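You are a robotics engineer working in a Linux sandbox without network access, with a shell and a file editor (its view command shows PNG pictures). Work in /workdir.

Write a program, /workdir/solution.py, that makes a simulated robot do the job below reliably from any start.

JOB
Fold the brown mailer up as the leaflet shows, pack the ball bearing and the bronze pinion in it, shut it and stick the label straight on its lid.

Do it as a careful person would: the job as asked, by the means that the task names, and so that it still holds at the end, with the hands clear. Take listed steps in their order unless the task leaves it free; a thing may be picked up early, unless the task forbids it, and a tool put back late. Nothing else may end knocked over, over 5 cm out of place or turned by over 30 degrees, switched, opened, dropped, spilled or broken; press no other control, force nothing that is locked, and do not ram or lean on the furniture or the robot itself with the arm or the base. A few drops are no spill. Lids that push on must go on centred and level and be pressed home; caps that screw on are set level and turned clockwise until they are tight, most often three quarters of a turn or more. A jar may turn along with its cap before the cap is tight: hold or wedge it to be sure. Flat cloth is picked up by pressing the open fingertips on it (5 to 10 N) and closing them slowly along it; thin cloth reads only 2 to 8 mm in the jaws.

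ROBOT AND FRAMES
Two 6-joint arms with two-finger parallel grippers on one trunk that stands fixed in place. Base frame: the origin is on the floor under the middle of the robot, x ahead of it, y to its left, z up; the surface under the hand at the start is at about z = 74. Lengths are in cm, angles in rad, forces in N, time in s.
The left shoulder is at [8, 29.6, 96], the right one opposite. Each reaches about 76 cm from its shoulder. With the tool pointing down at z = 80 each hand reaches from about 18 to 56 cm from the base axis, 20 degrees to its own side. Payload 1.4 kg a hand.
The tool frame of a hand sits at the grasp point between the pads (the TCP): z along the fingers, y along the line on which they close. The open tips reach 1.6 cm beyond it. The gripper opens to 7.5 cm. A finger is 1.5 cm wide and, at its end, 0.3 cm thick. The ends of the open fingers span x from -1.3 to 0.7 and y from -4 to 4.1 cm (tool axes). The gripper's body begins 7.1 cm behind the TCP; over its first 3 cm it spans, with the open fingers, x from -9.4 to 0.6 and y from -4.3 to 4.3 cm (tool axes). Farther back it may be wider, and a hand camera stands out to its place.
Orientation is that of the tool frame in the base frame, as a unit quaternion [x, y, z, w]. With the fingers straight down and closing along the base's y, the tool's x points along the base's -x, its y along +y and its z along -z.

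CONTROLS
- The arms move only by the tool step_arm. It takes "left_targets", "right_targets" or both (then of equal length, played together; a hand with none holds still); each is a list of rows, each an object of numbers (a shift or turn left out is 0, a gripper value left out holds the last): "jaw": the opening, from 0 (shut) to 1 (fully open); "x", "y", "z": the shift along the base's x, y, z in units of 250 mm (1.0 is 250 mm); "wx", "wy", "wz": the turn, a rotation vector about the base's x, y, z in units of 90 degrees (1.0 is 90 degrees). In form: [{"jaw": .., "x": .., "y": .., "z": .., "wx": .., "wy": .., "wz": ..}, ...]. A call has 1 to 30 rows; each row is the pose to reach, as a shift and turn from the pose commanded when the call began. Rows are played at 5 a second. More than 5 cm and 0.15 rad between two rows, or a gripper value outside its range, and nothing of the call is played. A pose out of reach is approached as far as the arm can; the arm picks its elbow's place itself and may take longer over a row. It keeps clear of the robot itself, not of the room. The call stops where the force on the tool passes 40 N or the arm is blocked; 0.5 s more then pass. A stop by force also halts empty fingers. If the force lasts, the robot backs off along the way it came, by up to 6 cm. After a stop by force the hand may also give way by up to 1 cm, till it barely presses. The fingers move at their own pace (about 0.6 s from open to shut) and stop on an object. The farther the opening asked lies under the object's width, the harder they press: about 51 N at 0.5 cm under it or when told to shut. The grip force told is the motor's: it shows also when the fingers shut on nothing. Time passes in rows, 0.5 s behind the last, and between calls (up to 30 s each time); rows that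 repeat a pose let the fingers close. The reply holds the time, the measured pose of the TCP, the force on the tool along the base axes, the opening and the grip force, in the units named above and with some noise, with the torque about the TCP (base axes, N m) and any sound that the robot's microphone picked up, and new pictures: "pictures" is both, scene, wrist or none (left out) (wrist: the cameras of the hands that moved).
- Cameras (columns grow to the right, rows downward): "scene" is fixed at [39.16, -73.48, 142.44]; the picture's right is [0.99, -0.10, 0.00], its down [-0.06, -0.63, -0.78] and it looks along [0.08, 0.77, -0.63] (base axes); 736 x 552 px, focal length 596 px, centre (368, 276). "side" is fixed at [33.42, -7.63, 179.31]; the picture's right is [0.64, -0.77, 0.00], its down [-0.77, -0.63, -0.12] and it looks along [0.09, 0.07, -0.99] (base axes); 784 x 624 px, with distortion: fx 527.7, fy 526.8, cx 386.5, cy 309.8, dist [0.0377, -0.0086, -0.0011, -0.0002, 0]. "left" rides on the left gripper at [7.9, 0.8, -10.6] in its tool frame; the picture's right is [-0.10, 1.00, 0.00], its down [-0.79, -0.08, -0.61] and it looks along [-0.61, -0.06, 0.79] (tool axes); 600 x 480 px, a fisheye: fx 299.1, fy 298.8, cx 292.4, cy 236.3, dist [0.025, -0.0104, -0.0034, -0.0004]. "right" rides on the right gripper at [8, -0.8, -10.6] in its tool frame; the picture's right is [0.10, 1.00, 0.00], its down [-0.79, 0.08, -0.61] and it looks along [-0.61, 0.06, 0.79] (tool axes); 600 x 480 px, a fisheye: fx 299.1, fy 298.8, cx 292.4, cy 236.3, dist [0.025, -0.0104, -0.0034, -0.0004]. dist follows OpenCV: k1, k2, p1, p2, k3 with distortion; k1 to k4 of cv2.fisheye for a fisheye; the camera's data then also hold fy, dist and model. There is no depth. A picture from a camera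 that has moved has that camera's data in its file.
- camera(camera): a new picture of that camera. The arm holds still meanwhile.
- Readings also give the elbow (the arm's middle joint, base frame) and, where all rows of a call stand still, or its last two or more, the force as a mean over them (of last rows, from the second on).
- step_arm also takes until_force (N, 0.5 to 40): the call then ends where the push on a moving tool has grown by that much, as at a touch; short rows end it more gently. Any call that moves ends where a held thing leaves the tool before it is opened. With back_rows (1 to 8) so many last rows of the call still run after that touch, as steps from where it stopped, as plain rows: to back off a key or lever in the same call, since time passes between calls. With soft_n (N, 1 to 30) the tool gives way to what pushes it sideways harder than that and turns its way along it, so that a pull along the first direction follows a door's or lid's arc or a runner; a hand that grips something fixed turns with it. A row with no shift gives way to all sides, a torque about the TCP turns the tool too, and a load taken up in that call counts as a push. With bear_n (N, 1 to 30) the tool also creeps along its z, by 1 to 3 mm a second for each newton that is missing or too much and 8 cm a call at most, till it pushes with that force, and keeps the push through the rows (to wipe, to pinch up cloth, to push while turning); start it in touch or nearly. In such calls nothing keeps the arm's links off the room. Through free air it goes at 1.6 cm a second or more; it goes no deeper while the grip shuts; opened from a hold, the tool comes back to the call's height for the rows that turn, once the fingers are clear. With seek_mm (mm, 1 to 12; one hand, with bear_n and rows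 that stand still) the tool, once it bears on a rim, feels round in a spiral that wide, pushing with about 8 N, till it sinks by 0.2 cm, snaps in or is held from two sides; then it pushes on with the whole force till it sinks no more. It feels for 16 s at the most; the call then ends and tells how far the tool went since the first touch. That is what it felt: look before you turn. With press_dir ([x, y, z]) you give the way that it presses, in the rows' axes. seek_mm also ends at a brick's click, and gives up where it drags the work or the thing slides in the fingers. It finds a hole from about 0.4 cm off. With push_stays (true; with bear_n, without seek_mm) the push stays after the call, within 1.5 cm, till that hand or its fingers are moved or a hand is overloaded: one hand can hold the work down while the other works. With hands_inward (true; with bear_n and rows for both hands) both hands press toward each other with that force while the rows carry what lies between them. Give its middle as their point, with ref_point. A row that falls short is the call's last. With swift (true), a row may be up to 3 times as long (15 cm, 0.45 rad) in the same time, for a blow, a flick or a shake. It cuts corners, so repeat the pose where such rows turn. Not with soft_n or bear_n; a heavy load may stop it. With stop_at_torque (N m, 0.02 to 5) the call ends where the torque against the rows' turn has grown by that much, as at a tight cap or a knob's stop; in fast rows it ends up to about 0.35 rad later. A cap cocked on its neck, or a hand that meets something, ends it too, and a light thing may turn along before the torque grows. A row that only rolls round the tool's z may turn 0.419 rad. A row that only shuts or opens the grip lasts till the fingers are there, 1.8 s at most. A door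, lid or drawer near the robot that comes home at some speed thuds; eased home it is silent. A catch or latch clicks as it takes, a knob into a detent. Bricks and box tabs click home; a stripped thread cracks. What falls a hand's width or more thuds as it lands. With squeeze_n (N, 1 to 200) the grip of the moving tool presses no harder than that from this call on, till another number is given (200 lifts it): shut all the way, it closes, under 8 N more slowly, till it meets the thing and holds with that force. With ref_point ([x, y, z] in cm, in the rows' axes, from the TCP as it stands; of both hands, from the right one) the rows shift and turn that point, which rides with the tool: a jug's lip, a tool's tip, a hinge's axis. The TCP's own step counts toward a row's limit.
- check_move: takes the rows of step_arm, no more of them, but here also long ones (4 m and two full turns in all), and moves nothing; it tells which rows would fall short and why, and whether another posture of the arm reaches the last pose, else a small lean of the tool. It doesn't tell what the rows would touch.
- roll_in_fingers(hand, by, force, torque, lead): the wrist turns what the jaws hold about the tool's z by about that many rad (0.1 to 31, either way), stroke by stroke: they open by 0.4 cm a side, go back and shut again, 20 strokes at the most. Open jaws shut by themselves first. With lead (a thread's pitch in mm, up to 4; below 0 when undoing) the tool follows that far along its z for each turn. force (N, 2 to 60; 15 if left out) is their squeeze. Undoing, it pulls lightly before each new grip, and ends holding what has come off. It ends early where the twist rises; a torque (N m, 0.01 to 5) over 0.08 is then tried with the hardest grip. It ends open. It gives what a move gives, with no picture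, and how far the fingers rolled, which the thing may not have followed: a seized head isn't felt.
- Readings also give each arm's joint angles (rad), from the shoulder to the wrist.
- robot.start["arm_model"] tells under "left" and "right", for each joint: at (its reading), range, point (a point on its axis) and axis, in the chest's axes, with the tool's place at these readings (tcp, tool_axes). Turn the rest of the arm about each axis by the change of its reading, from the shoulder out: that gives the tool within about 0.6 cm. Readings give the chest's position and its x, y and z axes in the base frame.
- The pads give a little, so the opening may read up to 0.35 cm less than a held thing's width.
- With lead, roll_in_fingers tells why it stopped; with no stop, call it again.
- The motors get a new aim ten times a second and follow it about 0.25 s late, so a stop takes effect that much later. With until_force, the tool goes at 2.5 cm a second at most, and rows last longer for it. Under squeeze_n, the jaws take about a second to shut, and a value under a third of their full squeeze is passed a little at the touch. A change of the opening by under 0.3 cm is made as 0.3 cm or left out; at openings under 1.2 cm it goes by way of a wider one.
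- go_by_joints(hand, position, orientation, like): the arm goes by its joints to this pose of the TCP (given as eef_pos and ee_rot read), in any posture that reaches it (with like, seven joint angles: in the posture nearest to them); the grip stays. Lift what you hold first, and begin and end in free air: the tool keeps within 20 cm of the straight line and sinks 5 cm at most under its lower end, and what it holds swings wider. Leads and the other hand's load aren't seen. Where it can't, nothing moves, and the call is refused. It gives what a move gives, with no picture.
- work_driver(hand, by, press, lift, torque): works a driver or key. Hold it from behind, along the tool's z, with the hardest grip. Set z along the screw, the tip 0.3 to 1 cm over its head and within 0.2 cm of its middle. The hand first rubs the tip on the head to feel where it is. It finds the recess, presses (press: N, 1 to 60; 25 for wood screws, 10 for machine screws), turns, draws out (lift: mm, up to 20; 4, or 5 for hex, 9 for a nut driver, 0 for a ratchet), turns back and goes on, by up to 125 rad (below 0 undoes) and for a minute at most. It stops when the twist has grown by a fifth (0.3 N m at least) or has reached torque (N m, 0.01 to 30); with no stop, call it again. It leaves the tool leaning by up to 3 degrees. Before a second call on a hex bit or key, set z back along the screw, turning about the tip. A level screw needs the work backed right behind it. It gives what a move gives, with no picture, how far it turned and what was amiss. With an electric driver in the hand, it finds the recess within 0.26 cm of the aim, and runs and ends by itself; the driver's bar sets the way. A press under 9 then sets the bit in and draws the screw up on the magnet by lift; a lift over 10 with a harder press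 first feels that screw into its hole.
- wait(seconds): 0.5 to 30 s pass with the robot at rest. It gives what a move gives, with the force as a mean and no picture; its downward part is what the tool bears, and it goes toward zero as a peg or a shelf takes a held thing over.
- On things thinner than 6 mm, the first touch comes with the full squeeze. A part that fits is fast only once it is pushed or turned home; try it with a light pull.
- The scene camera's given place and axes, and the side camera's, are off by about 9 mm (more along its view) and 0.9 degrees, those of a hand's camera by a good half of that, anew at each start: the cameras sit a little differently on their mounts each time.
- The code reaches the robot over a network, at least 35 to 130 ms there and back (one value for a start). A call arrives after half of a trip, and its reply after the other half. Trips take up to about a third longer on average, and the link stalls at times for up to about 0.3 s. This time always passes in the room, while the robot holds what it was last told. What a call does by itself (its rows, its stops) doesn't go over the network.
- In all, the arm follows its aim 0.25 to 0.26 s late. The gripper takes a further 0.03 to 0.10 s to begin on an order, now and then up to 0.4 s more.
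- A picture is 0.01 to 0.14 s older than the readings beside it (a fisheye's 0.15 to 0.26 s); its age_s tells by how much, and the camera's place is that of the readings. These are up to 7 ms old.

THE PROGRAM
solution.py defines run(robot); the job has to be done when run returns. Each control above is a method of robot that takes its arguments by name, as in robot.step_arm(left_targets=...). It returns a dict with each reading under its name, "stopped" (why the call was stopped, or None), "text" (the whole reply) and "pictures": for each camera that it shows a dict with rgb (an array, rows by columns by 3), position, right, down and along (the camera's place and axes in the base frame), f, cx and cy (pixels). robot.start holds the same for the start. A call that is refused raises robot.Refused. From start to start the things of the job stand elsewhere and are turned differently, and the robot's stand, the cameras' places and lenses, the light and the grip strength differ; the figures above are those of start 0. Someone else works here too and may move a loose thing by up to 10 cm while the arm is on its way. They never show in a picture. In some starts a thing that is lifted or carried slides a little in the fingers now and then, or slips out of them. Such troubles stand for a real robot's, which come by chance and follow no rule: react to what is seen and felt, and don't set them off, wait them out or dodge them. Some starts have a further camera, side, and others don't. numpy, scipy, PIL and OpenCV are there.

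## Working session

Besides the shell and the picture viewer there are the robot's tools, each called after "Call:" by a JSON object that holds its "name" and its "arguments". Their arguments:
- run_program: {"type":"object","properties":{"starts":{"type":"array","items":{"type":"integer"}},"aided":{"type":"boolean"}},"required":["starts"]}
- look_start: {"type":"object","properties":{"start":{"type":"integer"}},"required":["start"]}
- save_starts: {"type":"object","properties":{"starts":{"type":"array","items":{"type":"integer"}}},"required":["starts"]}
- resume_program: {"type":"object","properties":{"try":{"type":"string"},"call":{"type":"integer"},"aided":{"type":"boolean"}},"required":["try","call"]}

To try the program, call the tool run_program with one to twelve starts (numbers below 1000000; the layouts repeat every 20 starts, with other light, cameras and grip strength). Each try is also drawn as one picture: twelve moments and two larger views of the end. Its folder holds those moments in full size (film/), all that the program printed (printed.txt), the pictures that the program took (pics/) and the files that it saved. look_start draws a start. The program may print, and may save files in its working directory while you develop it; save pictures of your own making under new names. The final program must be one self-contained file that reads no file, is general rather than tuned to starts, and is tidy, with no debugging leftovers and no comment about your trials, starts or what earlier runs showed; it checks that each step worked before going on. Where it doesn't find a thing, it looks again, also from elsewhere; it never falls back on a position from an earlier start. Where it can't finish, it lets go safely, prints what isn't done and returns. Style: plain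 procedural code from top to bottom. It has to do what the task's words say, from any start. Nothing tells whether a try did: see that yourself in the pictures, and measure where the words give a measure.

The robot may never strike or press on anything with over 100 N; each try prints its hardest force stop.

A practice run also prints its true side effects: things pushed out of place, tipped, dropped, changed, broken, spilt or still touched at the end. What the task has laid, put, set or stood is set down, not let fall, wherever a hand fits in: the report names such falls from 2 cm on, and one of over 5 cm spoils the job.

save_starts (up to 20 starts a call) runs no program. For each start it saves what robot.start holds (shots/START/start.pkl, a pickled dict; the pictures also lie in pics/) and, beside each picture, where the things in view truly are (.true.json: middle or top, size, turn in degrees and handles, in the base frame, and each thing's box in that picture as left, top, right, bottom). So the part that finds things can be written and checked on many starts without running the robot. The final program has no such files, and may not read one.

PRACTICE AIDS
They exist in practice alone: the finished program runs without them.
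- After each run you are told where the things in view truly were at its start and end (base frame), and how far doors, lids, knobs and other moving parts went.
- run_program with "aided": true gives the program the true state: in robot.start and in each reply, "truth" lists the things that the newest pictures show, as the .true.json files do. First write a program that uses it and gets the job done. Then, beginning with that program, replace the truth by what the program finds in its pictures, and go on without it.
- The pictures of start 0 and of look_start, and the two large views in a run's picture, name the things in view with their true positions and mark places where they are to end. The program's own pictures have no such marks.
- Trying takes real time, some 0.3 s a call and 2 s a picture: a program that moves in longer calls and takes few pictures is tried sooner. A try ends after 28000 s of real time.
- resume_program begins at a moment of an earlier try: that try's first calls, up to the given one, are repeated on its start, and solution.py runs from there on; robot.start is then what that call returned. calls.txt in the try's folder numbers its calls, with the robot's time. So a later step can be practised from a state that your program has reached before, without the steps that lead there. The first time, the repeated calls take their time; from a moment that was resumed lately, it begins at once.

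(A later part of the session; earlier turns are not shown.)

```bash
cd /workdir; cat my/lib4.py
```

```text
import re, numpy as np, cv2, json, time, pickle
from scipy.spatial.transform import Rotation as Rot
np.set_printoptions(precision=2, suppress=True, linewidth=200)
DOWN = np.diag([-1.0, 1.0, -1.0]); J=[0,1,3,4,5,6]; HANDS=('left','right')
S = {'shown':{},'T':{},'model':{}}; ARM={}
TIP=np.array([0.1,0,1.6])
FRICTION=np.radians([.25,.75,.57,.48,.42,.36]); PLAY=np.radians([.3,0,0,0,0,0.]); CAL2=dict(left=[0,1.85,-1.95,2.05,1.7,-.75],right=[-.35,1.2,-1.25,2.1,1.35,.75])
def rot(a, t):
    K = np.array([[0,-a[2],a[1]],[a[2],0,-a[0]],[-a[1],a[0],0]])
    return np.eye(3)+np.sin(t)*K+(1-np.cos(t))*K@K
def rz(d): return rot((0,0,1),np.radians(d))
def ry(d): return rot((0,1,0),np.radians(d))
def rx(d): return rot((1,0,0),np.radians(d))
def logm(R): return Rot.from_matrix(R).as_rotvec()
def ori(az, tilt, roll=0): return rz(az)@ry(-tilt)@DOWN@rz(roll)
def fk(a,q):
    R=np.eye(3); t=np.zeros(3); P=[];X=[]
    for i in range(6):
        P.append(R@a['pt'][i]+t); X.append(R@a['ax'][i])
        Ri=rot(a['ax'][i],q[i]-a['at'][i]); t=t+R@(a['pt'][i]-Ri@a['pt'][i]); R=R@Ri
    return R@a['tcp']+t, R@a['R'], np.array(P), np.array(X)
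def ik(a,p,R,q,it=25):
    for _ in range(it):
        pp,RR,P,X=fk(a,q)
        e=np.r_[p-pp,20*logm(R@RR.T)]
        if np.linalg.norm(e)<5e-3: break
        Jm=np.vstack([np.cross(X,pp-P).T,20*X.T])
        d=np.linalg.solve(Jm.T@Jm+.3*np.eye(6),Jm.T@e); d*=min(1,.4/np.abs(d).max())
        q=np.clip(q+d,a['rng'][:,0]+.06,a['rng'][:,1]-.06)
    return q,np.linalg.norm(e)
KP=np.array([80,80,80,10,10,10.])
def give(a,q,F):
    p,R,P,X=fk(a,q); return (np.cross(X,p+R@a['tip']-P)@F[:3]+X@F[3:])/100/KP
def readq(h,r=None): return np.array((r or S['last'])[h+'_joint angles'])[J]
class Count:
    def __init__(s,r): s.r=r; s.start=r.start
    def __getattr__(s,n):
        def f(**k): S['calls']+=1; return getattr(s.r,n)(**k)
        return f
def stages(robot,cal,todo):
    if RESUME:
        st=pickle.loads(RESUME); ARM.update(st['ARM']); S.update(st['S']); S.update(robot=Count(robot),last=robot.start,log=[],track=[])
        if S.get('dry'): robot.put({h:ARM[h]['cmd'] for h in HANDS},{h:ARM[h].get('jaw',1) for h in HANDS})
    else: init(robot,cal); S['stage']=0
    marks={}
    try:
        for i,f in enumerate(todo):
            if i<S['stage']: continue
            print('==',i,f[0].__name__,*f[1:2],'@',S['calls']); f[0](*f[1:]); S['stage']=i+1
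            marks[i+1]=(S['calls'],pickle.dumps(dict(ARM=ARM,S={k:S[k] for k in('box','true','calls','n','stage','ang','shown','T','model')})))
    finally:
        if not S.get('dry'): pickle.dump(marks,open('marks.pkl','wb')); dump()
def init(robot,cal=None):
    S['robot'] = Count(robot); S['calls']=0; st=S['last'] = robot.start; S['n']=0; S['ang'] = {}; S['log']=[]; S['track']=[]
    for h in HANDS:
        m=st['arm_model'][h]; c=np.array(st['chest position']); ax=np.array(m['axis'])[J]
        a=ARM[h]=dict(at=np.array(m['at'])[J],rng=np.array(m['range'])[J],pt=np.array(m['point'])[J]+c,ax=ax/np.linalg.norm(ax,axis=1)[:,None],tcp=np.array(m['tcp'])+c,R=Rot.from_matrix(np.array(m['tool_axes']).T).as_matrix())
        a['off']=np.radians(cal[h]) if cal else np.zeros(6); a['tip']=TIP; sync(h)
    see(st, True)
def sync(h):
    a=ARM[h]; a['cmd']=readq(h); a['aim']=a['cmd']+a['off']; a['way']=np.zeros(6); a['F']=np.zeros(6)
SHORT={'front wall':'F','back wall':'B','left front ear':'lfe','right front ear':'rfe','left back ear':'lbe','right back ear':'rbe','left outer wall':'lo','left wall top':'lt','left inner wall':'li','right outer wall':'ro','right wall top':'rt','right inner wall':'ri','lid':'LID','left lid wing':'lw','right lid wing':'rw','tuck flap':'tuck'}
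def see(r, setbox=False):
    T = {t['name']: t for t in r.get('truth', [])}
    S['T'].update(T)
    if not T: return
    s=''
    if 'brown mailer' in T:
        m=T['brown mailer']; S['true']=(np.array(m['centre'][:2]+[74.0]), m['yaw']+90)
        if setbox: S['box']=S['true']
        s=f"{m['centre']} {m['yaw']+90:.0f} t{m['tilt']} "
    for n,t in T.items():
        if 'now' in t and n[13:] in SHORT:
            S['ang'][SHORT[n[13:]]]=t['now']
            if abs(t['now']-S['shown'].get(n,0))>S.get('tol',1.5): S['shown'][n]=t['now']; s+=f"{SHORT[n[13:]]}={t['now']:.0f} "
    if S.get('say',1): print('   TRUE',s)
def B(u,v,z): return S['box'][0]+rz(S['box'][1])@np.array([u,v,z],float)
def BO(az,tilt,roll=0): return rz(S['box'][1])@ori(az,tilt,roll)
def tobox(p): return rz(-S['box'][1])@(p-S['box'][0])
def tipat(h,q):
    p,R,_,_=fk(ARM[h],q); return p+R@ARM[h]['tip'],R
def tipnow(h): return tipat(h,readq(h)+ARM[h]['off']-ARM[h]['way']*PLAY)
def go(left=None, right=None, step=3.0, turn=0.11, hold=0, quiet=False, **kw):
    """each hand: list of (tip point, R or None, jaw or None) way points, or one of them"""
    tg = {h: ([t] if isinstance(t,tuple) else t) for h, t in (('left', left), ('right', right)) if t is not None}
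    K=max(len(t) for t in tg.values()); seq={h:[] for h in tg}
    cur={h:tipat(h,ARM[h]['aim'])+(ARM[h]['F'],) for h in tg}; qs={h:(ARM[h]['aim'],ARM[h]['way']) for h in tg}
    for k in range(K):
        n=1; nxt={}
        for h,t in tg.items():
            w=tuple(t[min(k,len(t)-1)])+(None,None,None); p=np.array(w[0],float); R=cur[h][1] if w[1] is None else w[1]
            F=np.zeros(6) if w[3] is None else np.r_[w[3],0,0,0.][:6]; nxt[h]=(p,R,w[2],F); n=max(n,int(np.ceil(np.linalg.norm((F-cur[h][2])[:3])/5)))
            n=max(n,int(np.ceil(np.linalg.norm(p-cur[h][0])/step-1e-2)),int(np.ceil(np.linalg.norm(logm(R@cur[h][1].T))/turn)))
        for h in tg:
            a=ARM[h]; (p0,R0,F0),(p,R,j,F)=cur[h],nxt[h]; w=logm(R@R0.T)
            for i in range(1,n+1):
                Ri=Rot.from_rotvec(w*i/n).as_matrix()@R0
                q,e=ik(a,p0+(p-p0)*i/n-Ri@a['tip'],Ri,qs[h][0])
                if e>.2 and i==n: print('!! IK',h,tobox(p),round(e,1),np.degrees(q).round())
                way=np.clip(qs[h][1]+(q-qs[h][0])/np.radians(.4),-1,1); qs[h]=(q,way)
                ji=j if j is None or not S.get('ramp') or a.get('jaw') is None else a['jaw']+(j-a['jaw'])*i/n
                seq[h].append((q,way,q-a['off']+way*(FRICTION+PLAY)+give(a,q,F0+(F-F0)*i/n),ji))
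            cur[h]=(p,R,F)
            if j is not None: a['jaw']=j
    for h in tg: seq[h]+=[seq[h][-1]]*hold
    if 'hook' in S: S['hook'](seq)
    N=len(next(iter(seq.values()))); pics=kw.pop('pictures',None); b=0; odd=[]
    while b<N:
        rows={h:[] for h in tg}; prev={h:ARM[h]['cmd'] for h in tg}; idx=[]; P0={h:fk(ARM[h],prev[h]) for h in tg}
        for i in range(b,N):
            n=1
            for h in tg:
                p0,R0,_,_=fk(ARM[h],prev[h]); p,R,_,_=fk(ARM[h],seq[h][i][2])
                n=max(n,int(np.ceil(np.linalg.norm(p-p0)/4.3)),int(np.ceil(np.linalg.norm(logm(R@R0.T))/.135)))
            if len(idx)+n>30: break
            idx+=[i]*n
            for h in tg:
                q,way,c,j=seq[h][i]
                for k in range(n):
                    p,R,_,_=fk(ARM[h],prev[h]+(c-prev[h])*(k+1)/n)
                    row=dict(zip(('x','y','z','wx','wy','wz'),map(float,np.r_[(p-P0[h][0])/25,logm(R@P0[h][1].T)/(np.pi/2)])))
                    if j is not None: row['jaw']=float(j)
                    rows[h].append(row)
                prev[h]=c
        arg={h+'_targets':rows[h] for h in tg}
        if pics and idx[-1]==N-1: arg['pictures']=pics
        r=S['robot'].step_arm(**arg,**kw); S['last']=r; S['n']+=1
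        odd+=[f'{k}: {v}'[:150] for k,v in r.items() if isinstance(v,str) and k not in('text','stopped')]
        short=r['stopped'] or any('reach' in k or 'short' in str(v) for k,v in r.items() if k!='text' and isinstance(v,str))
        if short:
            for h in tg: sync(h)
            if 'left the tool' not in str(short): break
            b=idx[min(len(idx),int(re.search(r'row (\d+)',short).group(1)))-1]; short=None
        else:
            b=idx[-1]+1
            for h in tg: a=ARM[h]; a['aim'],a['way'],a['cmd'],_=seq[h][b-1]; a['F']=cur[h][2]
    if short and S.get('strict',1) and not kw.get('until_force'): print(odd); raise SystemExit
    if odd and quiet: print(S['calls'],*odd)
    for h in tg:
        p,R=tipnow(h)
        if (quiet is not True and quiet!=1 and quiet!=h) or short: print(S['calls'],h[0],tobox(cur[h][0]).round(1),'got',tobox(p).round(1),'F',r[h+'_force'],*([r[h+'_ft_torque']] if S.get('torque') else []),*([r[h+'_width']] if r[h+'_width'] else []),*odd)
    if r['pictures']: see(r); keep(r)
    return r
def keep(r):
    S['log'].append({**{k:v for k,v in r.items() if k!='text'},'way':{h:ARM[h]['way'] for h in HANDS}})
def snap(*cams):
    for c in cams:
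        r=S['robot'].camera(camera=c); S['n']+=1; see(r); keep({**S['last'],**r})
    return r
def dump():
    pickle.dump(dict(start=S['robot'].start,log=S['log'],track=S['track']),open('log.pkl','wb'))
MIR=np.diag([1.,-1,1])
def cs(t): return np.cos(np.radians(t)),np.sin(np.radians(t))
def W(k,p,R,jaw=0,side=0,F=(0,0,0),M=(0,0,0)):
    """way point in the box frame, written for the left hand and mirrored for k=-1; side picks the fingertip that goes to p"""
    p,F,M=(np.array(x,float) for x in(p,F,M)); d=R[:,1]*side*3.75*jaw; p=p-d; M=M+np.cross(d,F)
    if k<0: p,F,M,R=MIR@p,MIR@F,-MIR@M,MIR@R@MIR
    Z=rz(S['box'][1]); return (S['box'][0]+Z@p,Z@R,jaw,np.r_[Z@F,Z@M])
def G(k,own=None,other=None,**kw):
    kw.setdefault('quiet',1)
    return go(**{('left' if k>0 else 'right'):own,('right' if k>0 else 'left'):other},**kw)
def FR(t,phi=0): return ori(0,90-t,90)@ry(-phi)
def rebox(): 
    if not S.get('dry'): S['box']=S['true']
def hold(k,u,v,n=25,R=ori(-90,38,-90)): return [W(k,(u,v,2.5),R),W(k,(u,v,.3),R),W(k,(u,v,.1),R,F=(0,0,-n))]
def unhold(k,u,v,z=3,R=ori(-90,38,-90)): return [W(k,(u,v,.3),R),W(k,(u,v,z),R)]
```

```bash
cd /workdir; cat my/st_054.py
```

```text
def drag(x,y,yaw,n=9,mu=.55):
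    R=ori(-75,20,-75)
    def both(z,F=(0,0,0)): return dict(own=W(1,(0,9,z),R,F=F),other=W(-1,(0,9,z),R,F=F))
    G(1,**both(5)); G(1,**both(.3)); a=both(0,(0,0,-n)); G(1,**a,hold=1)
    S['box']=(np.array([x,y,74.]),yaw); b=both(0); path={}
    for h in a:
        d=b[h][0]-a[h][0]; F=d/np.linalg.norm(d)*mu*n+[0,0,-n]; path[h]=[(a[h][0],None,0,F),(b[h][0],b[h][1],0,F)]
    G(1,**path,step=.6,hold=1); G(1,**both(0)); G(1,**both(5),pictures='scene'); rebox()
def front():
    v=4.5; R=FR(60)
    G(1,W(1,(-12.6,v,6),R,1,-1),hold(-1,9.5,1.5)[0])
    G(1,[W(1,(-12.6,v,-1.5),R,1,-1),W(1,(-11.2,v,-1.5),R,1,-1)],hold(-1,9.5,1.5,25)[1:])
    def big(t,k=1):
        c,s=cs(t); f=k*np.interp(t,[0,8],[1.5,2]); return W(1,np.array([5.9-17.7*c,v,17.7*s])+R[:,2]*2,R,1,-1,(f*s+1.3*c,0,f*c-1.3*s))
    G(1,[big(t) for t in np.arange(0,56,5)],hold=1,pictures='scene')
    G(1,[big(t,.3) for t in np.arange(50,-1,-5)]+[W(1,(-11.4,v,-1.5),R,1,-1)],hold=1)
    G(1,None,unhold(-1,9.5,1.5,4)+[W(-1,(1.3,1.5,4),ori(-90,38,-90))]+hold(-1,1.3,1.5,27),pictures='scene'); rebox()
    def arc(t,k=1):
        c,s=cs(t); R=FR(np.interp(t,[60,120],[60,80]),np.interp(t,[20,55],[0,28]))
        f=k*np.interp(t,[0,10,60,120,180],[3,5,5.5,4.5,4.5]); rad=k*np.interp(t,[0,40,90,130,180],[2,0,0,2,0])
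        p=np.array([-5.9-6.1*c,v,6.1*s])+FR(60)[:,2]*np.interp(t,[0,60],[1.8,1.3]) if t<60 else (-5.9-4.8*c-.3*s,v,4.8*s+.15-.3*c)
        return W(1,p,R,1,-1,(f*s+rad*c,0,f*c-rad*s))
    G(1,[W(1,(-12.6,v,-1.5),R,1,-1),W(1,(-11.2,v,-1.5),R,1,-1)]+[arc(x) for x in np.arange(0,181,5)])
    G(1,arc(180,3.5),hold=3,pictures='scene')
    G(1,[arc(t,0) for t in np.arange(170,69,-10)]+[W(1,(-9,v,9),FR(85,25),0)],pictures='scene'); rebox()
def mix(t,T,V): return np.array([np.interp(t,T,x) for x in np.array(V,float).T])
def back():
    H=ori(-25,25,-25)
    def at(t,k=1,r1=None,slide=0):
        c,s=cs(t); n=np.array([-s,0,c]); R=ori(*mix(t,[13,45,75,100,112,148,160],[(-66,56,-75),(-76,54,-75),(-88,44,-72),(-105,34,-72),(-118,32,-78),(-125,22,-80),(-120,15,-80)]))
        r,v,d,o=mix(t,[75,95,120],[(19.3,7.7,2.2,.8),(18.5,5,0,.5),(15,2,0,.4)])
        if r1: r,v,d,o=r1,np.interp(r1,[5,15],[-2,2]),0,.4
        return W(1,np.array([5.9+r*c,v,r*s+.15])+R[:,2]*d-n*o,R,0,0,(n-slide*np.array([c,0,s]))*k*np.interp(t,[10,30,130,160],[10,22,28,45])/r)
    def off(w,d): return (w[0]+rz(S['box'][1])@d,w[1],w[2])
    G(1,[W(1,(-2,14,14),ori(-40,30,20)),off(at(13),(0,4,5))],unhold(-1,1.3,1.5,10)+[W(-1,(1,19,9),H)])
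    G(1,off(at(13),(0,4,-1.4)),hold(-1,1,19,25,H)); G(1,off(at(13),(0,0,-1.4)))
    G(1,[at(t) for t in range(15,121,5)])
    G(1,[at(122,1,r,.6) for r in np.arange(14.5,4.4,-1)],hold=1)
    G(1,[at(t,1,4.5) for t in range(125,163,3)])
    G(1,at(164,2.5,4.5),hold=2,pictures='scene')
    G(1,[at(t,.3,4.5) for t in range(155,119,-5)]+[at(t,0,r) for t,r in((115,8),(110,12),(100,16),(90,18))]+[at(t,0) for t in(80,75)]+[W(1,(11,12,20),ori(-80,35,-70))],pictures='scene')
PIN=FR(87,38)
def grip(k,z=3,jaw=0,n=0): return W(k,(-6.1,4,z),PIN,jaw,0,(0,0,-n))
def pinch(k):
    G(k,[W(k,(-4,14,13),ori(-10,20,50),.6),grip(k,9,.6)])
    G(k,grip(k,3,.6)); S['ramp']=0; G(k,grip(k),hold=4); S['ramp']=1; G(k,grip(k,3,0,12),quiet=0)
def unpinch(k):
    G(k,grip(k)); G(k,grip(k,3,.5),hold=3); G(k,[W(k,(-6.1,7.5,8.5),PIN,.5),W(k,(-4,16,14),PIN,.5)],pictures='scene'); rebox()
def leaveflap(): G(-1,unhold(-1,1,19,8,ori(-25,25,-25)))
def backear(k):
    def at(a,f=1,z=1.6):
        c,s=cs(a); R=ori(*mix(a,[-30,0,30,55,80,105,135,163],[(-110,35,-85),(-88,42,-70),(-70,50,-60),(-55,50,-55),(-40,50,-45),(-25,50,-30),(-25,50,-30),(-12,48,-25)]))
        return W(k,(6.05-4.4*s+.5*c,9+4.4*c+.5*s,z),R,0,0,np.array([-c,-s,0])*f*np.interp(a,[-30,30,160],[0,1.2,2]))
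    R=ori(-105,30,-85)
    G(k,[W(k,(11,16,12),R),W(k,(11.5,13,1.6),R)]); G(k,[at(a) for a in range(-30,61,10)])
    G(k,[at(a) for a in range(70,166,10)]+[at(164)],hold=1,pictures='both',quiet=0)
    G(k,[at(a,0) for a in range(150,59,-15)]+[W(k,(1,14,9),ori(-40,35,-20))],pictures='scene')
def frontear(k):
    R=FR(88,35); z=3.2
    def at(u,v,f=(0,0,0)): return W(k,(u,v,z),R,max(0,u+7.0)/7.5,1,f)
    G(k,[W(k,(-10.5,10,9),R),at(-10.5,10)])
    G(k,[at(-9,11,(1,1,0)),at(-7,12,(1.5,0,0)),at(-5,12,(1.5,0,0)),at(-3.3,11.3,(1,-1,0)),at(-2.7,9.5,(0,-1.5,0)),at(-2.7,6,(-.5,-1.5,0))],step=.7,hold=1)
    G(k,[at(-4.5,6),W(k,(-5.55,6,z),R,.19)],step=.5,hold=3,pictures='both',quiet=0)
    G(k,[at(-4.5,6),at(-2.7,6),at(-2.7,9),at(-2.7,11)],step=1,hold=1); G(k,W(k,(-2.7,11,9),R,.55,1),pictures='scene')
def test():
    R=ori(-115,38,-75)
    def at(t): c,s=cs(t); return W(1,(5.9+9*c+.4*s,5,9*s-.4*c),R,0,0,np.array([-s,0,c])*np.interp(t,[70,100],[0,1.3]))
    G(1,[W(1,(0,22,14),ori(-70,30,-30)),W(1,(17,20,14),R),W(1,(14,5,14),R),at(55)])
    for top in (80,95,115):
        G(1,[at(t) for t in range(60,top+1,5)],hold=1,pictures='scene'); G(1,[at(t) for t in range(top,59,-5)],hold=1,pictures='scene')
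EAR=ori(0,32,0)
def ears(k):
    R=ori(0,40,0)
    G(k,[W(k,(0,10,10),R,.5),W(k,(3.6,9.2,4),R,.5)]); G(k,W(k,(3.6,9.2,4),R,0),hold=5,squeeze_n=12)
    G(k,[W(k,(2.6,9,3),R,0,0,(-.7,0,-1)),W(k,(1.8,9,1.8),R,0,0,(-1,0,-5))],step=.5,hold=1)
    G(k,W(k,(1.8,9,1.8),R,.3),hold=2); G(k,W(k,(.6,9,1.8),EAR,.3),pictures='scene')
    G(k,W(k,(.6,9,1.8),EAR,0),hold=5,squeeze_n=200,pictures='scene',quiet=0)
def wall(k,held,HR,u=-1.5):
    def R(lean): return rx(-lean)@ori(0,25,0)
    def rise(t,f=1):
        c,s=cs(t); lean=45; r,d,o=mix(t,[45,75],[(12.7,2,.9),(11,0,.45)]); n=np.array([0,-s,c])
        return W(k,np.array([u,9.33+r*c,.14+r*s])+R(lean)[:,2]*d-n*o,R(lean),0,0,n*f*np.interp(t,[0,90],[8,19])/r)
    def roll(t):
        c,s=cs(t); h=np.array([u,9.33-.67*cs(t/2)[1],6.25+.67*cs(t/2)[0]]); n=np.array([0,-c,-s]); r=4.5
        p=h+r*np.array([0,-s,c])-.25*n; lean=np.interp(t,[0,60,110,155],[45,30,22,0]); w=(np.interp(t,[70,100],[10.6,9.5])-p[1])/cs(lean)[0]
        F=mix(t,[0,30,60,90,120,150,180],[(0,-3,0),(0,-3,-1.7),(0,-2.2,-3.2),(0,-1.5,-4),(0,-2,-3.3),(0,-3,-2),(0,-3,0)])
        return W(k,p,R(lean),max(0,w)/7.5,-1,F)
    up=W(-k,np.add(held,(0,0,1.2)),rx(-6)@HR)
    G(k,[W(k,(u,24,12),R(30)),W(k,(u,25,1.2),R(45))],up); G(k,W(k,(u,20.3,1),R(45)),pictures='scene')
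    G(k,[rise(t) for t in (12,15,20)],W(-k,np.add(held,(0,0,.2)),HR),pictures='scene')
    G(k,[rise(t) for t in range(25,91,5)],hold=1,pictures='scene',quiet=0)
    G(k,[roll(t) for t in range(0,91,6)],hold=1,pictures='scene',quiet=0)
    G(k,[roll(t) for t in range(95,156,5)],hold=1,pictures='scene',quiet=0)
WALL=ori(0,25,0)
def click(k,u=-1.5):
    G(k,W(k,(u,7.9,.5),WALL,.42,0,(0,0,-5)),hold=2,step=.5); S['ramp']=0
    G(k,W(k,(u,8.6,.5),WALL,0,0,(0,0,-1)),hold=4,pictures='scene',quiet=0,squeeze_n=200)
def press(k):
    rebox(); R=ori(0,50,0); d=R@np.array([.5,0,-8.3])
    def at(z,jaw,n): F=np.array([0,0,-n]); return W(k,(2.5,9,z),R,jaw,0,F,np.cross(d,F))
    G(k,W(k,(-1.5,9,.8),WALL,.17),hold=2); G(k,[W(k,(0,9,2),ori(0,35,0),.17),at(2.1,.17,0),at(1.5,.17,3)],hold=1)
    for _ in range(3):
        G(k,at(1.5,0,3),hold=4,squeeze_n=20); G(k,at(1.3,0,15),hold=1)
        r=G(k,at(1.3,.2,15),hold=4,pictures='scene',quiet=0,squeeze_n=200); G(k,at(1.5,.2,3))
        if 'click' in r.get('heard','') or S.get('dry'): break
    G(k,at(2.3,.25,0),pictures='scene'); S['ramp']=1
HELD=(-1,9,2.5)
def take(k):
    rebox(); G(k,W(k,HELD,WALL,.25)); G(k,W(k,HELD,WALL,0),hold=4,quiet=0)
    G(k,None,W(-k,(.6,9,1.8),EAR,.3),hold=3); G(k,None,[W(-k,(-1,9,9),EAR,.3),W(-k,(-1.5,16,12),EAR,0)],pictures='scene'); rebox()
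def leave():
    G(-1,W(-1,HELD,WALL,.25)); G(-1,W(-1,HELD,WALL,0),hold=4); up=np.add(HELD,(0,0,.7)); both(lambda k:W(k,up,WALL))
    S['box']=(np.array([41,3.5,74]),0); both(lambda k:[W(k,up,WALL),W(k,HELD,WALL,0,0,(0,0,-1))],step=1.5,hold=1); S['ramp']=0
    both(lambda k:W(k,HELD,WALL,.3),hold=2); S['ramp']=1; both(lambda k:[W(k,(-1,9,9),WALL,.3),W(k,(-6,20,15),WALL,1)],pictures='scene'); rebox()
def pack(name,u,v,tilt,dia,kg):
    c=np.array(S['T'][name]['centre']) if name in S['T'] else np.array([45.4 if kg<.2 else 55.4,35.2,76.]); R=ori(np.degrees(np.arctan2(c[1]-29.6,c[0]-8)),tilt); p=np.r_[c[:2],75.6]; F=(0,0,9.8*kg); S['ramp']=0
    go(left=[W(1,(-3,20,10),R,1),(p+[0,0,9],R,1),(p+[0,0,3],R,1)],quiet=1); go(left=(p,R,1),step=1,hold=1,quiet=1); go(left=(p,R,0),hold=3,squeeze_n=200)
    R2=ori(0,tilt)
    go(left=[(p+[0,0,3],R,0,F),(B(u-1.5,20,9),R,0,F),W(1,(u-1.5,v+2,9),R2,0,0,F),W(1,(u-.5,v,7.5),R2,0,0,F)],pictures='both',quiet=1); rebox()
    G(1,[W(1,(u,v,1.5),R2,0,0,F),W(1,(u,v,.7),R2,0,0,(0,0,-2))],step=1,hold=1,quiet=0); j=(dia+.6)/7.5
    G(1,W(1,(u,v,.7),R2,j),hold=3); G(1,[W(1,(u-.3,v*.8,4),R2,j),W(1,(u-1.5,v*.8,9),R2,j)],step=2,pictures='both'); S['ramp']=1; rebox()
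    print([(n,tobox(np.array(t['centre'])).round(1)) for n,t in S['T'].items() if n in('ball bearing','bronze pinion')])
def L(s,v,n=0,B=89): c,z=cs(B); return np.array([5.9+(6.06+s)*c-n*z,v,.14+(6.06+s)*z+n*c])
def both(path,**kw): return G(1,path(1),path(-1),**kw)
def wings(deep=2.6):
    s0=6.2
    def R(t): return ori(t-90,58+t/11)
    def at(k,t,r,jaw=0,m=0): c,s=cs(t); return W(k,L(s0,8.23+r*c,r*s),R(t),jaw,0,(0,0,0),(0,0,m))
    both(lambda k:[W(k,(0,20,17),ori(-45,40),.5),at(k,0,8,.5),at(k,0,2,.5)],pictures='scene'); S['ramp']=0
    both(lambda k:at(k,0,2),hold=4,quiet=0); S['ramp']=1; S['model']=dict(lw=45,rw=45)
    both(lambda k:[at(k,t,2,0,min(t,15)) for t in range(10,91,10)],hold=2,pictures='scene',quiet=0)
    both(lambda k:[at(k,t,2) for t in range(80,39,-10)]+[at(k,40,2,.3)],hold=2)
    both(lambda k:[at(k,40,7,.3),at(k,0,7,0)],pictures='scene'); rebox()
    def sweep(k,t,f=1):
        c,s=cs(t); r=np.interp(t,[90,150],[3.4,deep]); n=r*s-.3*c
        return W(k,L(s0,8.23+r*c+.3*s,n),R(0),max(0,n+.8)/7.5,-1,np.array([-max(c,0),-s,0])*f*11/r*np.interp(t,[45,95],[0,1]))
    S['model']=dict(lw=90,rw=90)
    both(lambda k:[sweep(k,t) for t in range(0,91,10)],hold=1,pictures='scene',quiet=0); both(lambda k:[sweep(k,t) for t in range(100,141,10)],hold=1,pictures='scene',quiet=0)
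    both(lambda k:[sweep(k,155,.5),W(k,L(s0,8.23-deep,.3),R(0),.07)],hold=4,pictures='both',quiet=0)
    both(lambda k:[sweep(k,t,0) for t in (150,130,110,90,70)],hold=1)
    both(lambda k:[W(k,L(s0,15,3),R(0),.55,-1),W(k,(2,20,18),ori(-45,40),0)],pictures='scene'); rebox()
def T2(al,th,r,v,n=.3):
    a=np.array([-cs(al)[0],0,cs(al)[1]]); c,s=cs(al-th); return np.array([5.9,v,6.2])+11.44*a+r*np.array([-c,0,s])+n*np.array([s,0,c])
def tuck(k=-1,lean=150,top=142):
    def at(al,t,jaw=0,f=0,r=2): c,s=cs(al); return W(k,T2(al,t,r,0,0),FR(al-t,36),jaw,0,f*np.array([s,0,c])*3.2,(0,-20*f,0))
    H=FR(65,52); S['model']=dict(lw=90,rw=90)
    G(k,[W(k,(2,16,24),FR(80,45),.5),W(k,T2(91,0,4,11,0),FR(91,50),.5),W(k,T2(91,0,2.5,4,0),FR(91,45),.5),at(91,0,.5)],[W(-k,(-3,14,12),H),W(-k,(-2.5,7.3,8),H),W(-k,(-2.5,7.3,5.9),H)])
    S['ramp']=0; G(k,at(91,0),W(-k,(-2.5,7.3,5.9),H,0,0,(0,0,-15)),hold=4,quiet=0); S['ramp']=1; S['model']=dict(tuck=60,LID=-30,lw=90,rw=90)
    G(k,[at(91+(lean-91)*x,top*x,0,min(1,x*8)) for x in np.linspace(.05,.5,10)],hold=1,pictures='scene',quiet=0); S['model']=dict(tuck=142,LID=-59,lw=90,rw=90)
    G(k,[at(91+(lean-91)*x,top*x,0,1) for x in np.linspace(.55,1,10)],hold=2,pictures='scene',quiet=0); S['model']=dict(tuck=142,LID=-59,lw=90,rw=90)
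    G(k,[at(lean+(85-lean)*x,top+(75-top)*x,0,1-x*1.3) for x in np.linspace(.1,1,10)],hold=1,pictures='scene',quiet=0)
    G(k,at(88,74,.35),hold=2); G(k,[at(88,74,.35,0,7),W(k,(-4,16,20),FR(50,45),0)],[W(-k,(-2.5,7.3,5.9),H),W(-k,(-3,12,10),H)],pictures='scene'); rebox()
def vee(al,th,gap=0,F=(0,0,0),rel=22,b=3.7,v=3):
    """front fingertip on the tuck, rear fingertip gap behind the lid"""
    t=al+rel; p=T2(al,th,b,v,.14); e=np.array([cs(t)[1],0,cs(t)[0]]); n=np.array([cs(al)[1],0,cs(al)[0]]); w=(.14+gap-(p-T2(al,0,0,v,0))@n)/(e@n)
    R=FR(t,np.interp(t,[60,110],[35,58])); return W(1,p+e*w/2,R,min(1,w/7.5),0,F)
def lid(al0=88,th=124):
    S['model']=dict(tuck=90,lw=90,rw=90)
    def N(t): c,s=cs(al0-t); return -np.array([s,0,c])*np.interp(t,[72,142],[0,19])/3.7
    G(1,[W(1,(-2,16,21),FR(90,55),.7),vee(al0,45,2),vee(al0,60,1.5)],pictures='scene')
    G(1,[vee(al0,t,np.interp(t,[75,th],[1.3,0]),N(t)*np.interp(t,[100,th],[1,.3])) for t in range(70,th+1,6)],hold=2,pictures='scene',quiet=0)
    def push(al): c,s=cs(al); return -np.array([s,0,c])*np.interp(al,[70,88],[1.75,0])+np.array([c,0,-s])*np.interp(al,[40,80],[.5,2])
    for A in (range(84,54,-4),range(52,17,-4)):
        S['model']['LID']=90-A[-1]; G(1,[vee(a,th,0,push(a)) for a in A],hold=1,pictures='scene',quiet=0)
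def shut():
    def rear(al,w,n,t=88): return W(1,T2(al,0,-3.4,3,.14),FR(t,35),w/7.5,1,(0,0,-n))
    G(1,[rear(19,3.6,3,55),rear(17,4,3,65),rear(15,4.8,3,75),rear(13,6.5,3,86)],hold=1,pictures='scene',quiet=0)
    G(1,[rear(a,6.5,4) for a in(10,7,4,0)],hold=1,pictures='scene',quiet=0); G(1,rear(0,6.5,10),hold=2,pictures='scene',quiet=0)
    G(1,[rear(5,6.5,0),rear(20,6.5,0)],pictures='scene'); G(1,[W(1,(-4,8,16),FR(85,35),.9),W(1,(-4,16,18),FR(85,35),.9)],pictures='scene')
def LR(t,phi=0): return MIR@FR(t,phi)@MIR
def peel():
    T=S['T'].get('label',dict(centre=[47.3,-33.3,81.5],yaw=-70)); c=np.array(T['centre']); Z=rz(T['yaw']+90); R=Z@LR(29); S['ramp']=0
    def at(x,z,jaw): return (c+Z@[x,0,z],R,jaw)
    go(right=[W(-1,(-3,22,17),FR(45,0),.3),at(-4,7,.3),at(-5,2,.3)],quiet=1); go(right=[at(-4.8,0,.3),at(-2.6,0,.3)],step=1,hold=1,pictures='both'); go(right=at(-2.6,0,0),hold=4,pictures='scene')
    go(right=[at(-2.4,1.5,0),at(-1.8,3,0)],step=.5,hold=1,pictures='scene'); go(right=[at(-.5,5,0),at(0,8,0)],step=.7,hold=1,pictures='both')
    print(S['T'].get('label'))
def lay(U=-.3,V=-2.1):
    rebox()
    def at(x,z,t,jaw=0): return (B(U+x,V,6.2+z),rz(S['box'][1])@LR(t),jaw)
    go(right=[at(-2,8,28),at(-2.2,5,28)],hold=1,pictures='both'); print(S['T'].get('label'))
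    go(right=[at(-1.8,3.2,28),at(-2.3,2,28),at(-2.6,.7,28)],step=.6,hold=1,pictures='both'); print(S['T'].get('label'))
    R=FR(95,55)
    def dab(x,y,n=6): return [W(1,(U+x,V+y,7.6),R),W(1,(U+x,V+y,6.4),R,0,0,(0,0,-n)),W(1,(U+x,V+y,6.4),R,0,0,(0,0,-n)),W(1,(U+x,V+y,7.6),R)]
    G(1,[W(1,(4,16,14),R),W(1,(4,4,10),R)]+dab(2.8,0)[:3],hold=1,pictures='scene',quiet=0)
    go(right=at(-2.6,.7,28,.15),hold=3); go(right=[at(-4,.8,28,.15),at(-6.5,1,28,.15),at(-7,4,32,.15)],step=.6,pictures='both'); print(S['T'].get('label'))
    G(1,dab(2.8,0)[3:],W(-1,(-8,20,16),FR(50,0),.3),pictures='scene'); G(1,dab(1,0)+dab(-1,0)+dab(-3,0)); G(1,W(1,(-3,16,18),R),pictures='scene'); snap('right','left'); print(S['T'].get('label'))
def home(k=1):
    R=FR(85,35); rebox()
    G(k,[W(k,(-4.3,2,11),R),W(k,(-4.3,2,6.3),R,0,0,(0,0,-3))],step=1,hold=1,pictures='scene',quiet=0)
    G(k,W(k,(-4.3,2,6.2),R,0,0,(0,0,-12)),hold=2,pictures='scene',quiet=0)
    G(k,[W(k,(-4.3,2,9),R),W(k,(-4,14,16),R)],pictures='scene')
def run(robot):
    S['ramp']=1
    stages(robot,CAL2,[(drag,37.2,3.5,0),(front,),(back,),(leaveflap,),(pinch,-1),(backear,1),(frontear,1),(swap,),(backear,-1),(frontear,-1),(ears,-1),(unpinch,1),(wall,1,(.6,9,1.8),EAR),(click,1),(press,1),(take,1),(wall,-1,HELD,WALL),(click,-1),(press,-1),
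     (leave,),(pack,'ball bearing',1.9,2.3,42,5.2,.13),(pack,'bronze pinion',-1.6,-2.3,23,5.5,.28),
     (wings,),(tuck,),(lid,),(shut,),(peel,),(lay,)][:END])
END=99
def swap(): G(1,W(1,(-4,16,14),PIN,.6)); unpinch(-1); pinch(1)
```

```bash
cd /workdir; cat my/dry.py; echo ------; cat my/geo.py; echo ------; cat my/st_cal.py; echo -----; cat my/mont.py; echo ----; cat my/t27.py; ls runs | tail -8; ls runs/055_start2 | head
```

```text
"""dry run of solution.py against a robot that goes exactly where it is told"""
import sys,pickle,json,glob,numpy as np,importlib.util
from scipy.spatial.transform import Rotation as Rot
sys.path.insert(0,'/workdir/my'); import kin,geo,srch
CL={}; BOX=dict(F=90,B=89,lfe=90,rfe=90,lbe=90,rbe=90,lo=90,lt=90,li=90,ro=90,rt=90,ri=90)
class Fake:
    class Refused(Exception): pass
    def __init__(s,n):
        s.start=pickle.load(open(f'/workdir/shots/{n}/start.pkl','rb')); s.A=kin.load(s.start)
        s.start['truth']=[t for f in glob.glob(f'/workdir/shots/{n}/pics/*.true.json') for t in json.load(open(f))['things']]
        s.q={h:np.array(s.start[h+'_joint angles'])[kin.J] for h in s.A}; s.t=0; s.jaw={h:1 for h in s.A}
    def put(s,q,j): s.q=dict(q); s.jaw=dict(j)
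    def reply(s):
        r={k:v for k,v in s.start.items() if k not in('truth','arm_model')}; r['pictures']={}
        for h in s.A: r[h+'_joint angles']=list(np.insert(s.q[h],2,0))
        return r
    def step_arm(s,**k):
        s.t+=1; hs=[h for h in s.A if h+'_targets' in k]; P0={h:kin.fk(s.A[h],s.q[h]) for h in hs}; last={h:np.zeros(6) for h in hs}; bad={}
        for i in range(len(k[hs[0]+'_targets'])):
            for h in hs:
                row=k[h+'_targets'][i]; s.jaw[h]=row.get('jaw',s.jaw[h])
                x=np.array([row[a] for a in('x','y','z','wx','wy','wz')])*np.r_[[25]*3,[np.pi/2]*3]
                if np.linalg.norm(x[:3]-last[h][:3])>5 or (Rot.from_rotvec(x[3:])*Rot.from_rotvec(last[h][3:]).inv()).magnitude()>.15: print('!! row too long',s.t,x-last[h])
                last[h]=x; s.q[h],e=kin.ik(s.A[h],P0[h][0]+x[:3],Rot.from_rotvec(x[3:]).as_matrix()@P0[h][1],s.q[h])
                if e>.3: bad[h+' range']=(-e,i,np.degrees(s.q[h]).round())
            if i%2 and i<len(k[hs[0]+'_targets'])-1: continue
            D={h:geo.parts(h,s.q[h],s.jaw[h],s.A[h]) for h in s.A}
            for h in hs:
                x=geo.platform(D[h])
                if x[0]<2.2 and x[0]<bad.get(h+' platform',(9,))[0]: bad[h+' platform']=(round(x[0],1),i,x[1])
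                for n,v in D[h].items():
                    if v[:,2].min()<76.5 or ((v[:,0]>38)&(v[:,1]<-17)&(v[:,2]<83)).any(): bad[h+' table']=(round(v[:,2].min()-74,1),i,n)
            x=geo.between(D['left'],D['right'])
            if x[0]<1.5 and x[0]<bad.get('arms',(9,))[0]: bad['arms']=(round(x[0],1),i,*x[1:])
        for n,v in bad.items(): print('!! call',m.S['calls'],n,*v)
        return s.reply()
    def camera(s,**k): return dict(pictures={},truth=[])
    def wait(s,**k): return s.reply()
spec=importlib.util.spec_from_file_location('sol','/workdir/solution.py'); m=importlib.util.module_from_spec(spec); spec.loader.exec_module(m)
def hook(seq):
    if m.S['stage']<19: return
    key=str((m.S.get('model'),m.S['box']))
    if key not in CL: CL[key]=srch.cloud({**BOX,**m.S.get('model',{})},(*m.S['box'][0][:2],m.S['box'][1]))
    for h,rows in seq.items():
        w=(9,)
        for i,(q,_,_,j) in enumerate(rows):
            for n,v in geo.parts(h,q,j or 0,m.ARM[h]).items():
                if n in('fm','fp'): continue
                d,k=CL[key][0].query(v,distance_upper_bound=3); a=d.argmin()
                if d[a]<w[0]: w=(round(d[a],1),i,n,CL[key][1][k[a]])
        if w[0]<1.3: print('!! call',m.S['calls']+1,h,'box',*w)
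m.S['hook']=hook
m.dump=lambda:None; m.S['dry']=1
m.run(Fake(int(sys.argv[1])))
------
"""offline clearance model of the arms"""
from kin import *
from scipy.spatial import cKDTree
def boxpts(lo,hi,s=1.0):
    g=np.stack(np.meshgrid(*[np.linspace(a,b,max(2,int(round((b-a)/s))+1)) for a,b in zip(lo,hi)]),-1).reshape(-1,3)
    return g[((g==lo)|(g==hi)).any(1)]
def cyl(a,b,r,s=1.3):
    a=np.array(a,float);b=np.array(b,float); d=b-a; L=np.linalg.norm(d); d/=L; x=np.cross(d,[.3,.5,.81]); x/=np.linalg.norm(x); y=np.cross(d,x)
    t=np.linspace(0,2*np.pi,int(6.3*r/s)+3)[:-1]; ring=np.cos(t)[:,None]*x+np.sin(t)[:,None]*y
    return np.concatenate([a+d*k+r*ring for k in np.linspace(0,L,int(L/s)+2)]+[e+ring*r*.5 for e in(a,b)])
def finger(jaw,side):
    P=[]
    for z in np.r_[np.arange(1.6,-4.7,-.4),-4.7,-6]:
        x0=np.interp(z,[-6,-4.9,-4.5,-3.4,-1.6,.4,1.6],[-9.4,-9.4,-7.7,-5.7,-3.7,-1.7,-.45]); t=np.interp(z,[-4.7,-3.5,-2,-.5,1.6],[2.75,2.1,1.3,.6,.3])
        for x in np.linspace(x0,.65,int((.65-x0)/.6)+2):
            for y in (0,t): P.append((x,side*(3.75*jaw+y),z))
    return np.array(P)
def tool(h,jaw):
    k=1 if h=='left' else -1
    return dict(fm=finger(jaw,-1),fp=finger(jaw,1),plate=boxpts((-9.4,-4.3,-9.5),(.6,4.3,-6.5)),motor=cyl((-4.4,0,-9),(-4.4,0,-16),3),
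      cam=np.r_[boxpts((7.6,.8*k-1.2,-12.9),(10,.8*k+1.2,-10.6)),np.linspace((0,0,-9),(8,.8*k,-11.7),8)])
TOOLS={}
def parts(h,q,jaw=0,a=None):
    p,R,P,X=fk(a or ARMS[h],q); key=(h,round(jaw,1))
    if key not in TOOLS: TOOLS[key]=tool(*key)
    D={k:v@R.T+p for k,v in TOOLS[key].items()}
    D['j5']=cyl(P[4]-X[4]*3,P[4]+X[4]*3,3); D['w']=cyl(P[3],P[4]-X[4]*4.5,2.5); D['j6']=cyl(P[5],P[5]+X[5]*4,3); D['j4']=cyl(P[3]-X[3]*3,P[3]+X[3]*3,3)
    u=P[3]-P[2]; u/=np.linalg.norm(u); n=np.cross(u,X[2]); n*=np.sign(n[2])
    D['fore']=cyl(P[2]+u*4+n*5,P[3]-u*3,2.8,2)
    return D
def platform(D):
    return min((np.linalg.norm(np.maximum(np.c_[v[:,0]-15,v[:,2]-84],0),axis=1).min(),k) for k,v in D.items())
def between(A,Bb):
    names=np.concatenate([[k]*len(v) for k,v in Bb.items()]); t=cKDTree(np.concatenate(list(Bb.values()))); best=(99,'','')
    for k,v in A.items():
        d,i=t.query(v,distance_upper_bound=12); j=d.argmin()
        if d[j]<best[0]: best=(d[j],k,names[i[j]])
    return best
------
def run(robot):
    S['say']=0; S['ramp']=0; init(robot,{h:[-.5,1.4,-1.5,2.4,0,0] for h in HANDS}); S['box']=(np.array([40,2.,74]),0); S['stage']=0
    both=lambda k:W(k,(-5,28,20),ori(-20,15),1)
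    G(1,both(1),both(-1))
    P=[((-2,8,16),ori(-20,20)),((0,9,5),ori(0,25)),((2.5,9,6),ori(0,50)),((6,8,13),ori(-10,65)),((8,8,13),ori(-50,60)),((4,8,12),ori(-90,58)),((-2,14,11),rx(-45)@ori(0,25)),
       ((0,2,8),ori(-40,25,0)),((2,8,6),ori(-40,50,-45)),((1.3,1.5,6),ori(-90,38,-90)),((20,7,10),ori(-76,54,-75)),((2,2,14),ori(-118,32,-78)),((0,9,6),ori(-75,20,-75)),((-2,8,14),ori(-30,20,0)),
       ((-6,4,7),FR(87,38)),((-10,4.5,7),FR(60)),((-3,3,9),FR(42,35)),((4,3,16),FR(108,58)),((6,0,19),FR(90,38)),((13,0,13),FR(12,36)),((0,2,10),FR(28)),((6,10,12),rz(-50)@FR(28)),((6,10,12),rz(-50)@FR(50)),((-2,8,16),ori(-20,20))]
    for k in(1,-1):
        for p,R in P: G(k,W(k,p,R,1),hold=1,pictures='wrist')
        G(k,both(k))
    snap('scene','side'); dump()
-----
#!/usr/bin/env python3
"""mont.py RUN CAM [sel] [cols] [scale] [crop x0,y0,x1,y1] [gamma] -> my/a.png ; RUN = number or 'last'; CAM regex; sel python slice or list"""
import sys,glob,os,re,cv2,numpy as np
out='/workdir/my/a.png'
if os.path.exists(out): os.remove(out)
a=sys.argv[1:]+[None]*7
runs=sorted(glob.glob('/workdir/runs/*'),key=lambda p:int(os.path.basename(p).split('_')[0]))
run=runs[int(a[0].replace('last','-1'))] if a[0][0] in 'l-' else [r for r in runs if int(os.path.basename(r).split('_')[0])==int(a[0])][0]
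if a[1]=='film': fs=sorted(glob.glob(run+'/film/*.png'))
elif a[1].startswith('own'): fs=sorted(f for f in glob.glob(run+'/**/*.jpg',recursive=True) if re.search(a[1][3:],os.path.basename(f)))
else: fs=sorted(f for f in glob.glob(run+'/pics/*.png') if re.search(a[1],os.path.basename(f)))
print(run,len(fs))
if a[2] and a[2]!='-':
    fs=eval('fs[%s]'%a[2]) if ':' in a[2] else [fs[int(k)] for k in a[2].split(',')]
cols=int(a[3] or 3); sc=float(a[4] or 1); g=float(a[6] or 1)
ims=[]
for f in fs:
    im=cv2.imread(f)
    if re.search('pics/.*(left|right)',f): im=im[::-1,::-1].copy()
    if a[5] and a[5]!='-':
        x0,y0,x1,y1=map(int,a[5].split(',')); im=im[y0:y1,x0:x1]
    im=cv2.resize(im,None,fx=sc,fy=sc,interpolation=cv2.INTER_CUBIC if sc>1 else cv2.INTER_AREA)
    im=(255*(im/255.)**g).astype(np.uint8)
    cv2.putText(im,os.path.basename(f)[:-4],(4,16),0,.5,(0,255,255),1); ims.append(im)
H=max(i.shape[0] for i in ims); W=max(i.shape[1] for i in ims)
M=np.zeros((H*((len(ims)+cols-1)//cols),W*cols,3),np.uint8)
for k,im in enumerate(ims): M[k//cols*H:k//cols*H+im.shape[0],k%cols*W:k%cols*W+im.shape[1]]=im
cv2.imwrite(out,M); print(M.shape)
----
from t25 import *
import os
TI=np.array([0,0,1.6])
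def base():
    D=[]
    for n in OUT:
        A,true,rec=prep(n)
        for h in A:
            rr=[r for r in rec if r['h']==h]
            def f(x): return np.r_[np.concatenate([r['L']@err(A[h],r,x[:6],x[6:],np.zeros(3),true)[0] for r in rr]),x/np.r_[[3.]*6,[.4]*6]]
            x=least_squares(f,np.zeros(12)).x; print(n,h,x)
            for r in rr:
                p,R,P,X=fk(A[h],r['q']+np.radians(x[:6])); c=r['p']
                D.append(dict(r,n=n,e=err(A[h],r,x[:6],x[6:],np.zeros(3),true)[0],x=x,R1=R,P=P,X=X,tip=p+R@TI,Jq=np.vstack([np.cross(X,c-P).T,X.T])*np.pi/180,c0=np.r_[true[:2],74]))
    return D
if not os.path.exists('lin55.pkl'): pickle.dump(base(),open('lin55.pkl','wb'))
D=pickle.load(open('lin55.pkl','rb')); Z3=np.zeros(3); g=np.array([0,0,-1.])
def cols(d,use):
    a=(d['n'],d['h']); k=1 if d['h']=='left' else -1; C={}; Jq=d['Jq']
    for j in range(6): C[('off',a,j)]=(Jq[:,j],3,d['x'][j])
    for j in range(3): C[('mt',a,j)]=(np.r_[d['R1'][:,j],Z3],.4,d['x'][6+j]); C[('mr',a,j)]=(np.r_[Z3,d['R1'][:,j]]*np.pi/180,.4,d['x'][9+j])
    s=50 if 'box' in use else 1
    C[('box',d['n'],0)]=(np.r_[1,0,0,Z3],.03*s,0); C[('box',d['n'],1)]=(np.r_[0,1,0,Z3],.03*s,0); C[('box',d['n'],2)]=(np.r_[np.cross([0,0,1],d['p']-d['c0']),0,0,1]*np.pi/180,.3*s,0)
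    for u in use:
        key=a if u[-1]=='*' else 0; u=u.rstrip('*')
        for j in range(6):
            if u=='way': C[(u,key,j)]=(Jq[:,j]*d['way'][j],1,0)
            if u=='tau': C[(u,key,j)]=(Jq[:,j]*d['tau'][j],3,0)
            if u=='sign': C[(u,key,j)]=(Jq[:,j]*np.tanh(d['tau'][j]/.05),1,0)
            if u=='scale': C[(u,key,j)]=(Jq[:,j]*(d['q'][j]-[0,.5,2,0,1.57,0][j]),1,0)
            if u=='sin':
                for m,fn in enumerate((np.sin,np.cos)): C[(u,key,j,m)]=(Jq[:,j]*fn(d['q'][j]),1,0)
            if u=='sin2':
                for m,fn in enumerate((np.sin,np.cos)): C[(u,key,j,m)]=(Jq[:,j]*fn(2*d['q'][j]),1,0)
            if u=='len':
                v=(list(d['P'])+[d['tip']])[j+1]-d['P'][j]; C[(u,key,j)]=(np.r_[v/np.linalg.norm(v),Z3],.3,0)
        if u=='grav':
            V=[(1,d['P'][2]-d['P'][1]),(2,d['P'][3]-d['P'][2]),(3,d['P'][4]-d['P'][3]),(4,d['R1'][:,2]*10),(5,d['R1'][:,0]*10)]
            for j in range(1,6):
                for l,v in V:
                    if l>=j: C[(u,key,j,l)]=(Jq[:,j]*(d['X'][j]@np.cross(v/10,g)),1,0)
        if u=='shift':
            for j in range(3): C[(u,key,j)]=(np.r_[np.eye(3)[j],Z3],.5,0); C[(u+'r',key,j)]=(np.r_[np.cross(np.eye(3)[j],d['p']-d['P'][0]),np.eye(3)[j]]*np.pi/180,.5,0)
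        if u=='camtilt':
            for j in range(3):
                for m in range(3): C[(u,key,j,m)]=(np.r_[Z3,d['R1'][:,j]]*np.pi/180*d['R1'][2,m],.5,0)
    return C
def run(use,show=()):
    CC=[cols(d,use) for d in D]; keys={}
    for C in CC:
        for k,v in C.items(): keys.setdefault(k,(len(keys),v[1],v[2]))
    Js=[]
    for C in CC:
        Jm=np.zeros((6,len(keys)))
        for k,v in C.items(): Jm[:,keys[k][0]]=v[0]
        Js.append(Jm)
    sig=np.array([v[1] for v in keys.values()]); x0=np.array([v[2] for v in keys.values()]); w=np.ones(len(D))
    for _ in range(4):
        Aw=np.vstack([wi*d['L']@Jm for wi,d,Jm in zip(w,D,Js)]+[np.diag(1/sig)]); b=np.r_[np.concatenate([wi*d['L']@d['e'] for wi,d in zip(w,D)]),-x0/sig]
        x=np.linalg.lstsq(Aw,b,rcond=None)[0]; E=[d['e']-Jm@x for d,Jm in zip(D,Js)]; chi=np.array([np.sum((d['L']@e)**2)/6 for d,e in zip(D,E)]); w=1/np.sqrt(1+chi/10)
    T=np.array([e[:3]+np.cross(e[3:],d['tip']-d['p']) for d,e in zip(D,E)])
    print(*use,'| chi %.1f'%np.median(chi),'tip mm',(10*np.sqrt((T**2).mean(0))).round(2),'rot %.2f'%np.degrees(np.sqrt(np.mean([e[3:]**2 for e in E]))))
    for s in show: print('   ',s,np.array([x[v[0]]+v[2] for k,v in keys.items() if k[0]==s]).round(2))
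    return T,E
if __name__=='__main__':
    run([]); run(['box'],['box'])
    for u in('way','tau','sign','scale','sin','sin2','len','grav','shift','camtilt'): run(['way',u] if u!='way' else [u],[u]); run(['way',u+'*'])
051_start2
052_start2
053_start2
054_start2
055_start11
055_start16
055_start2
055_start7
calls.txt
film
film.png
log.pkl
pics
printed.txt
solution.py
```

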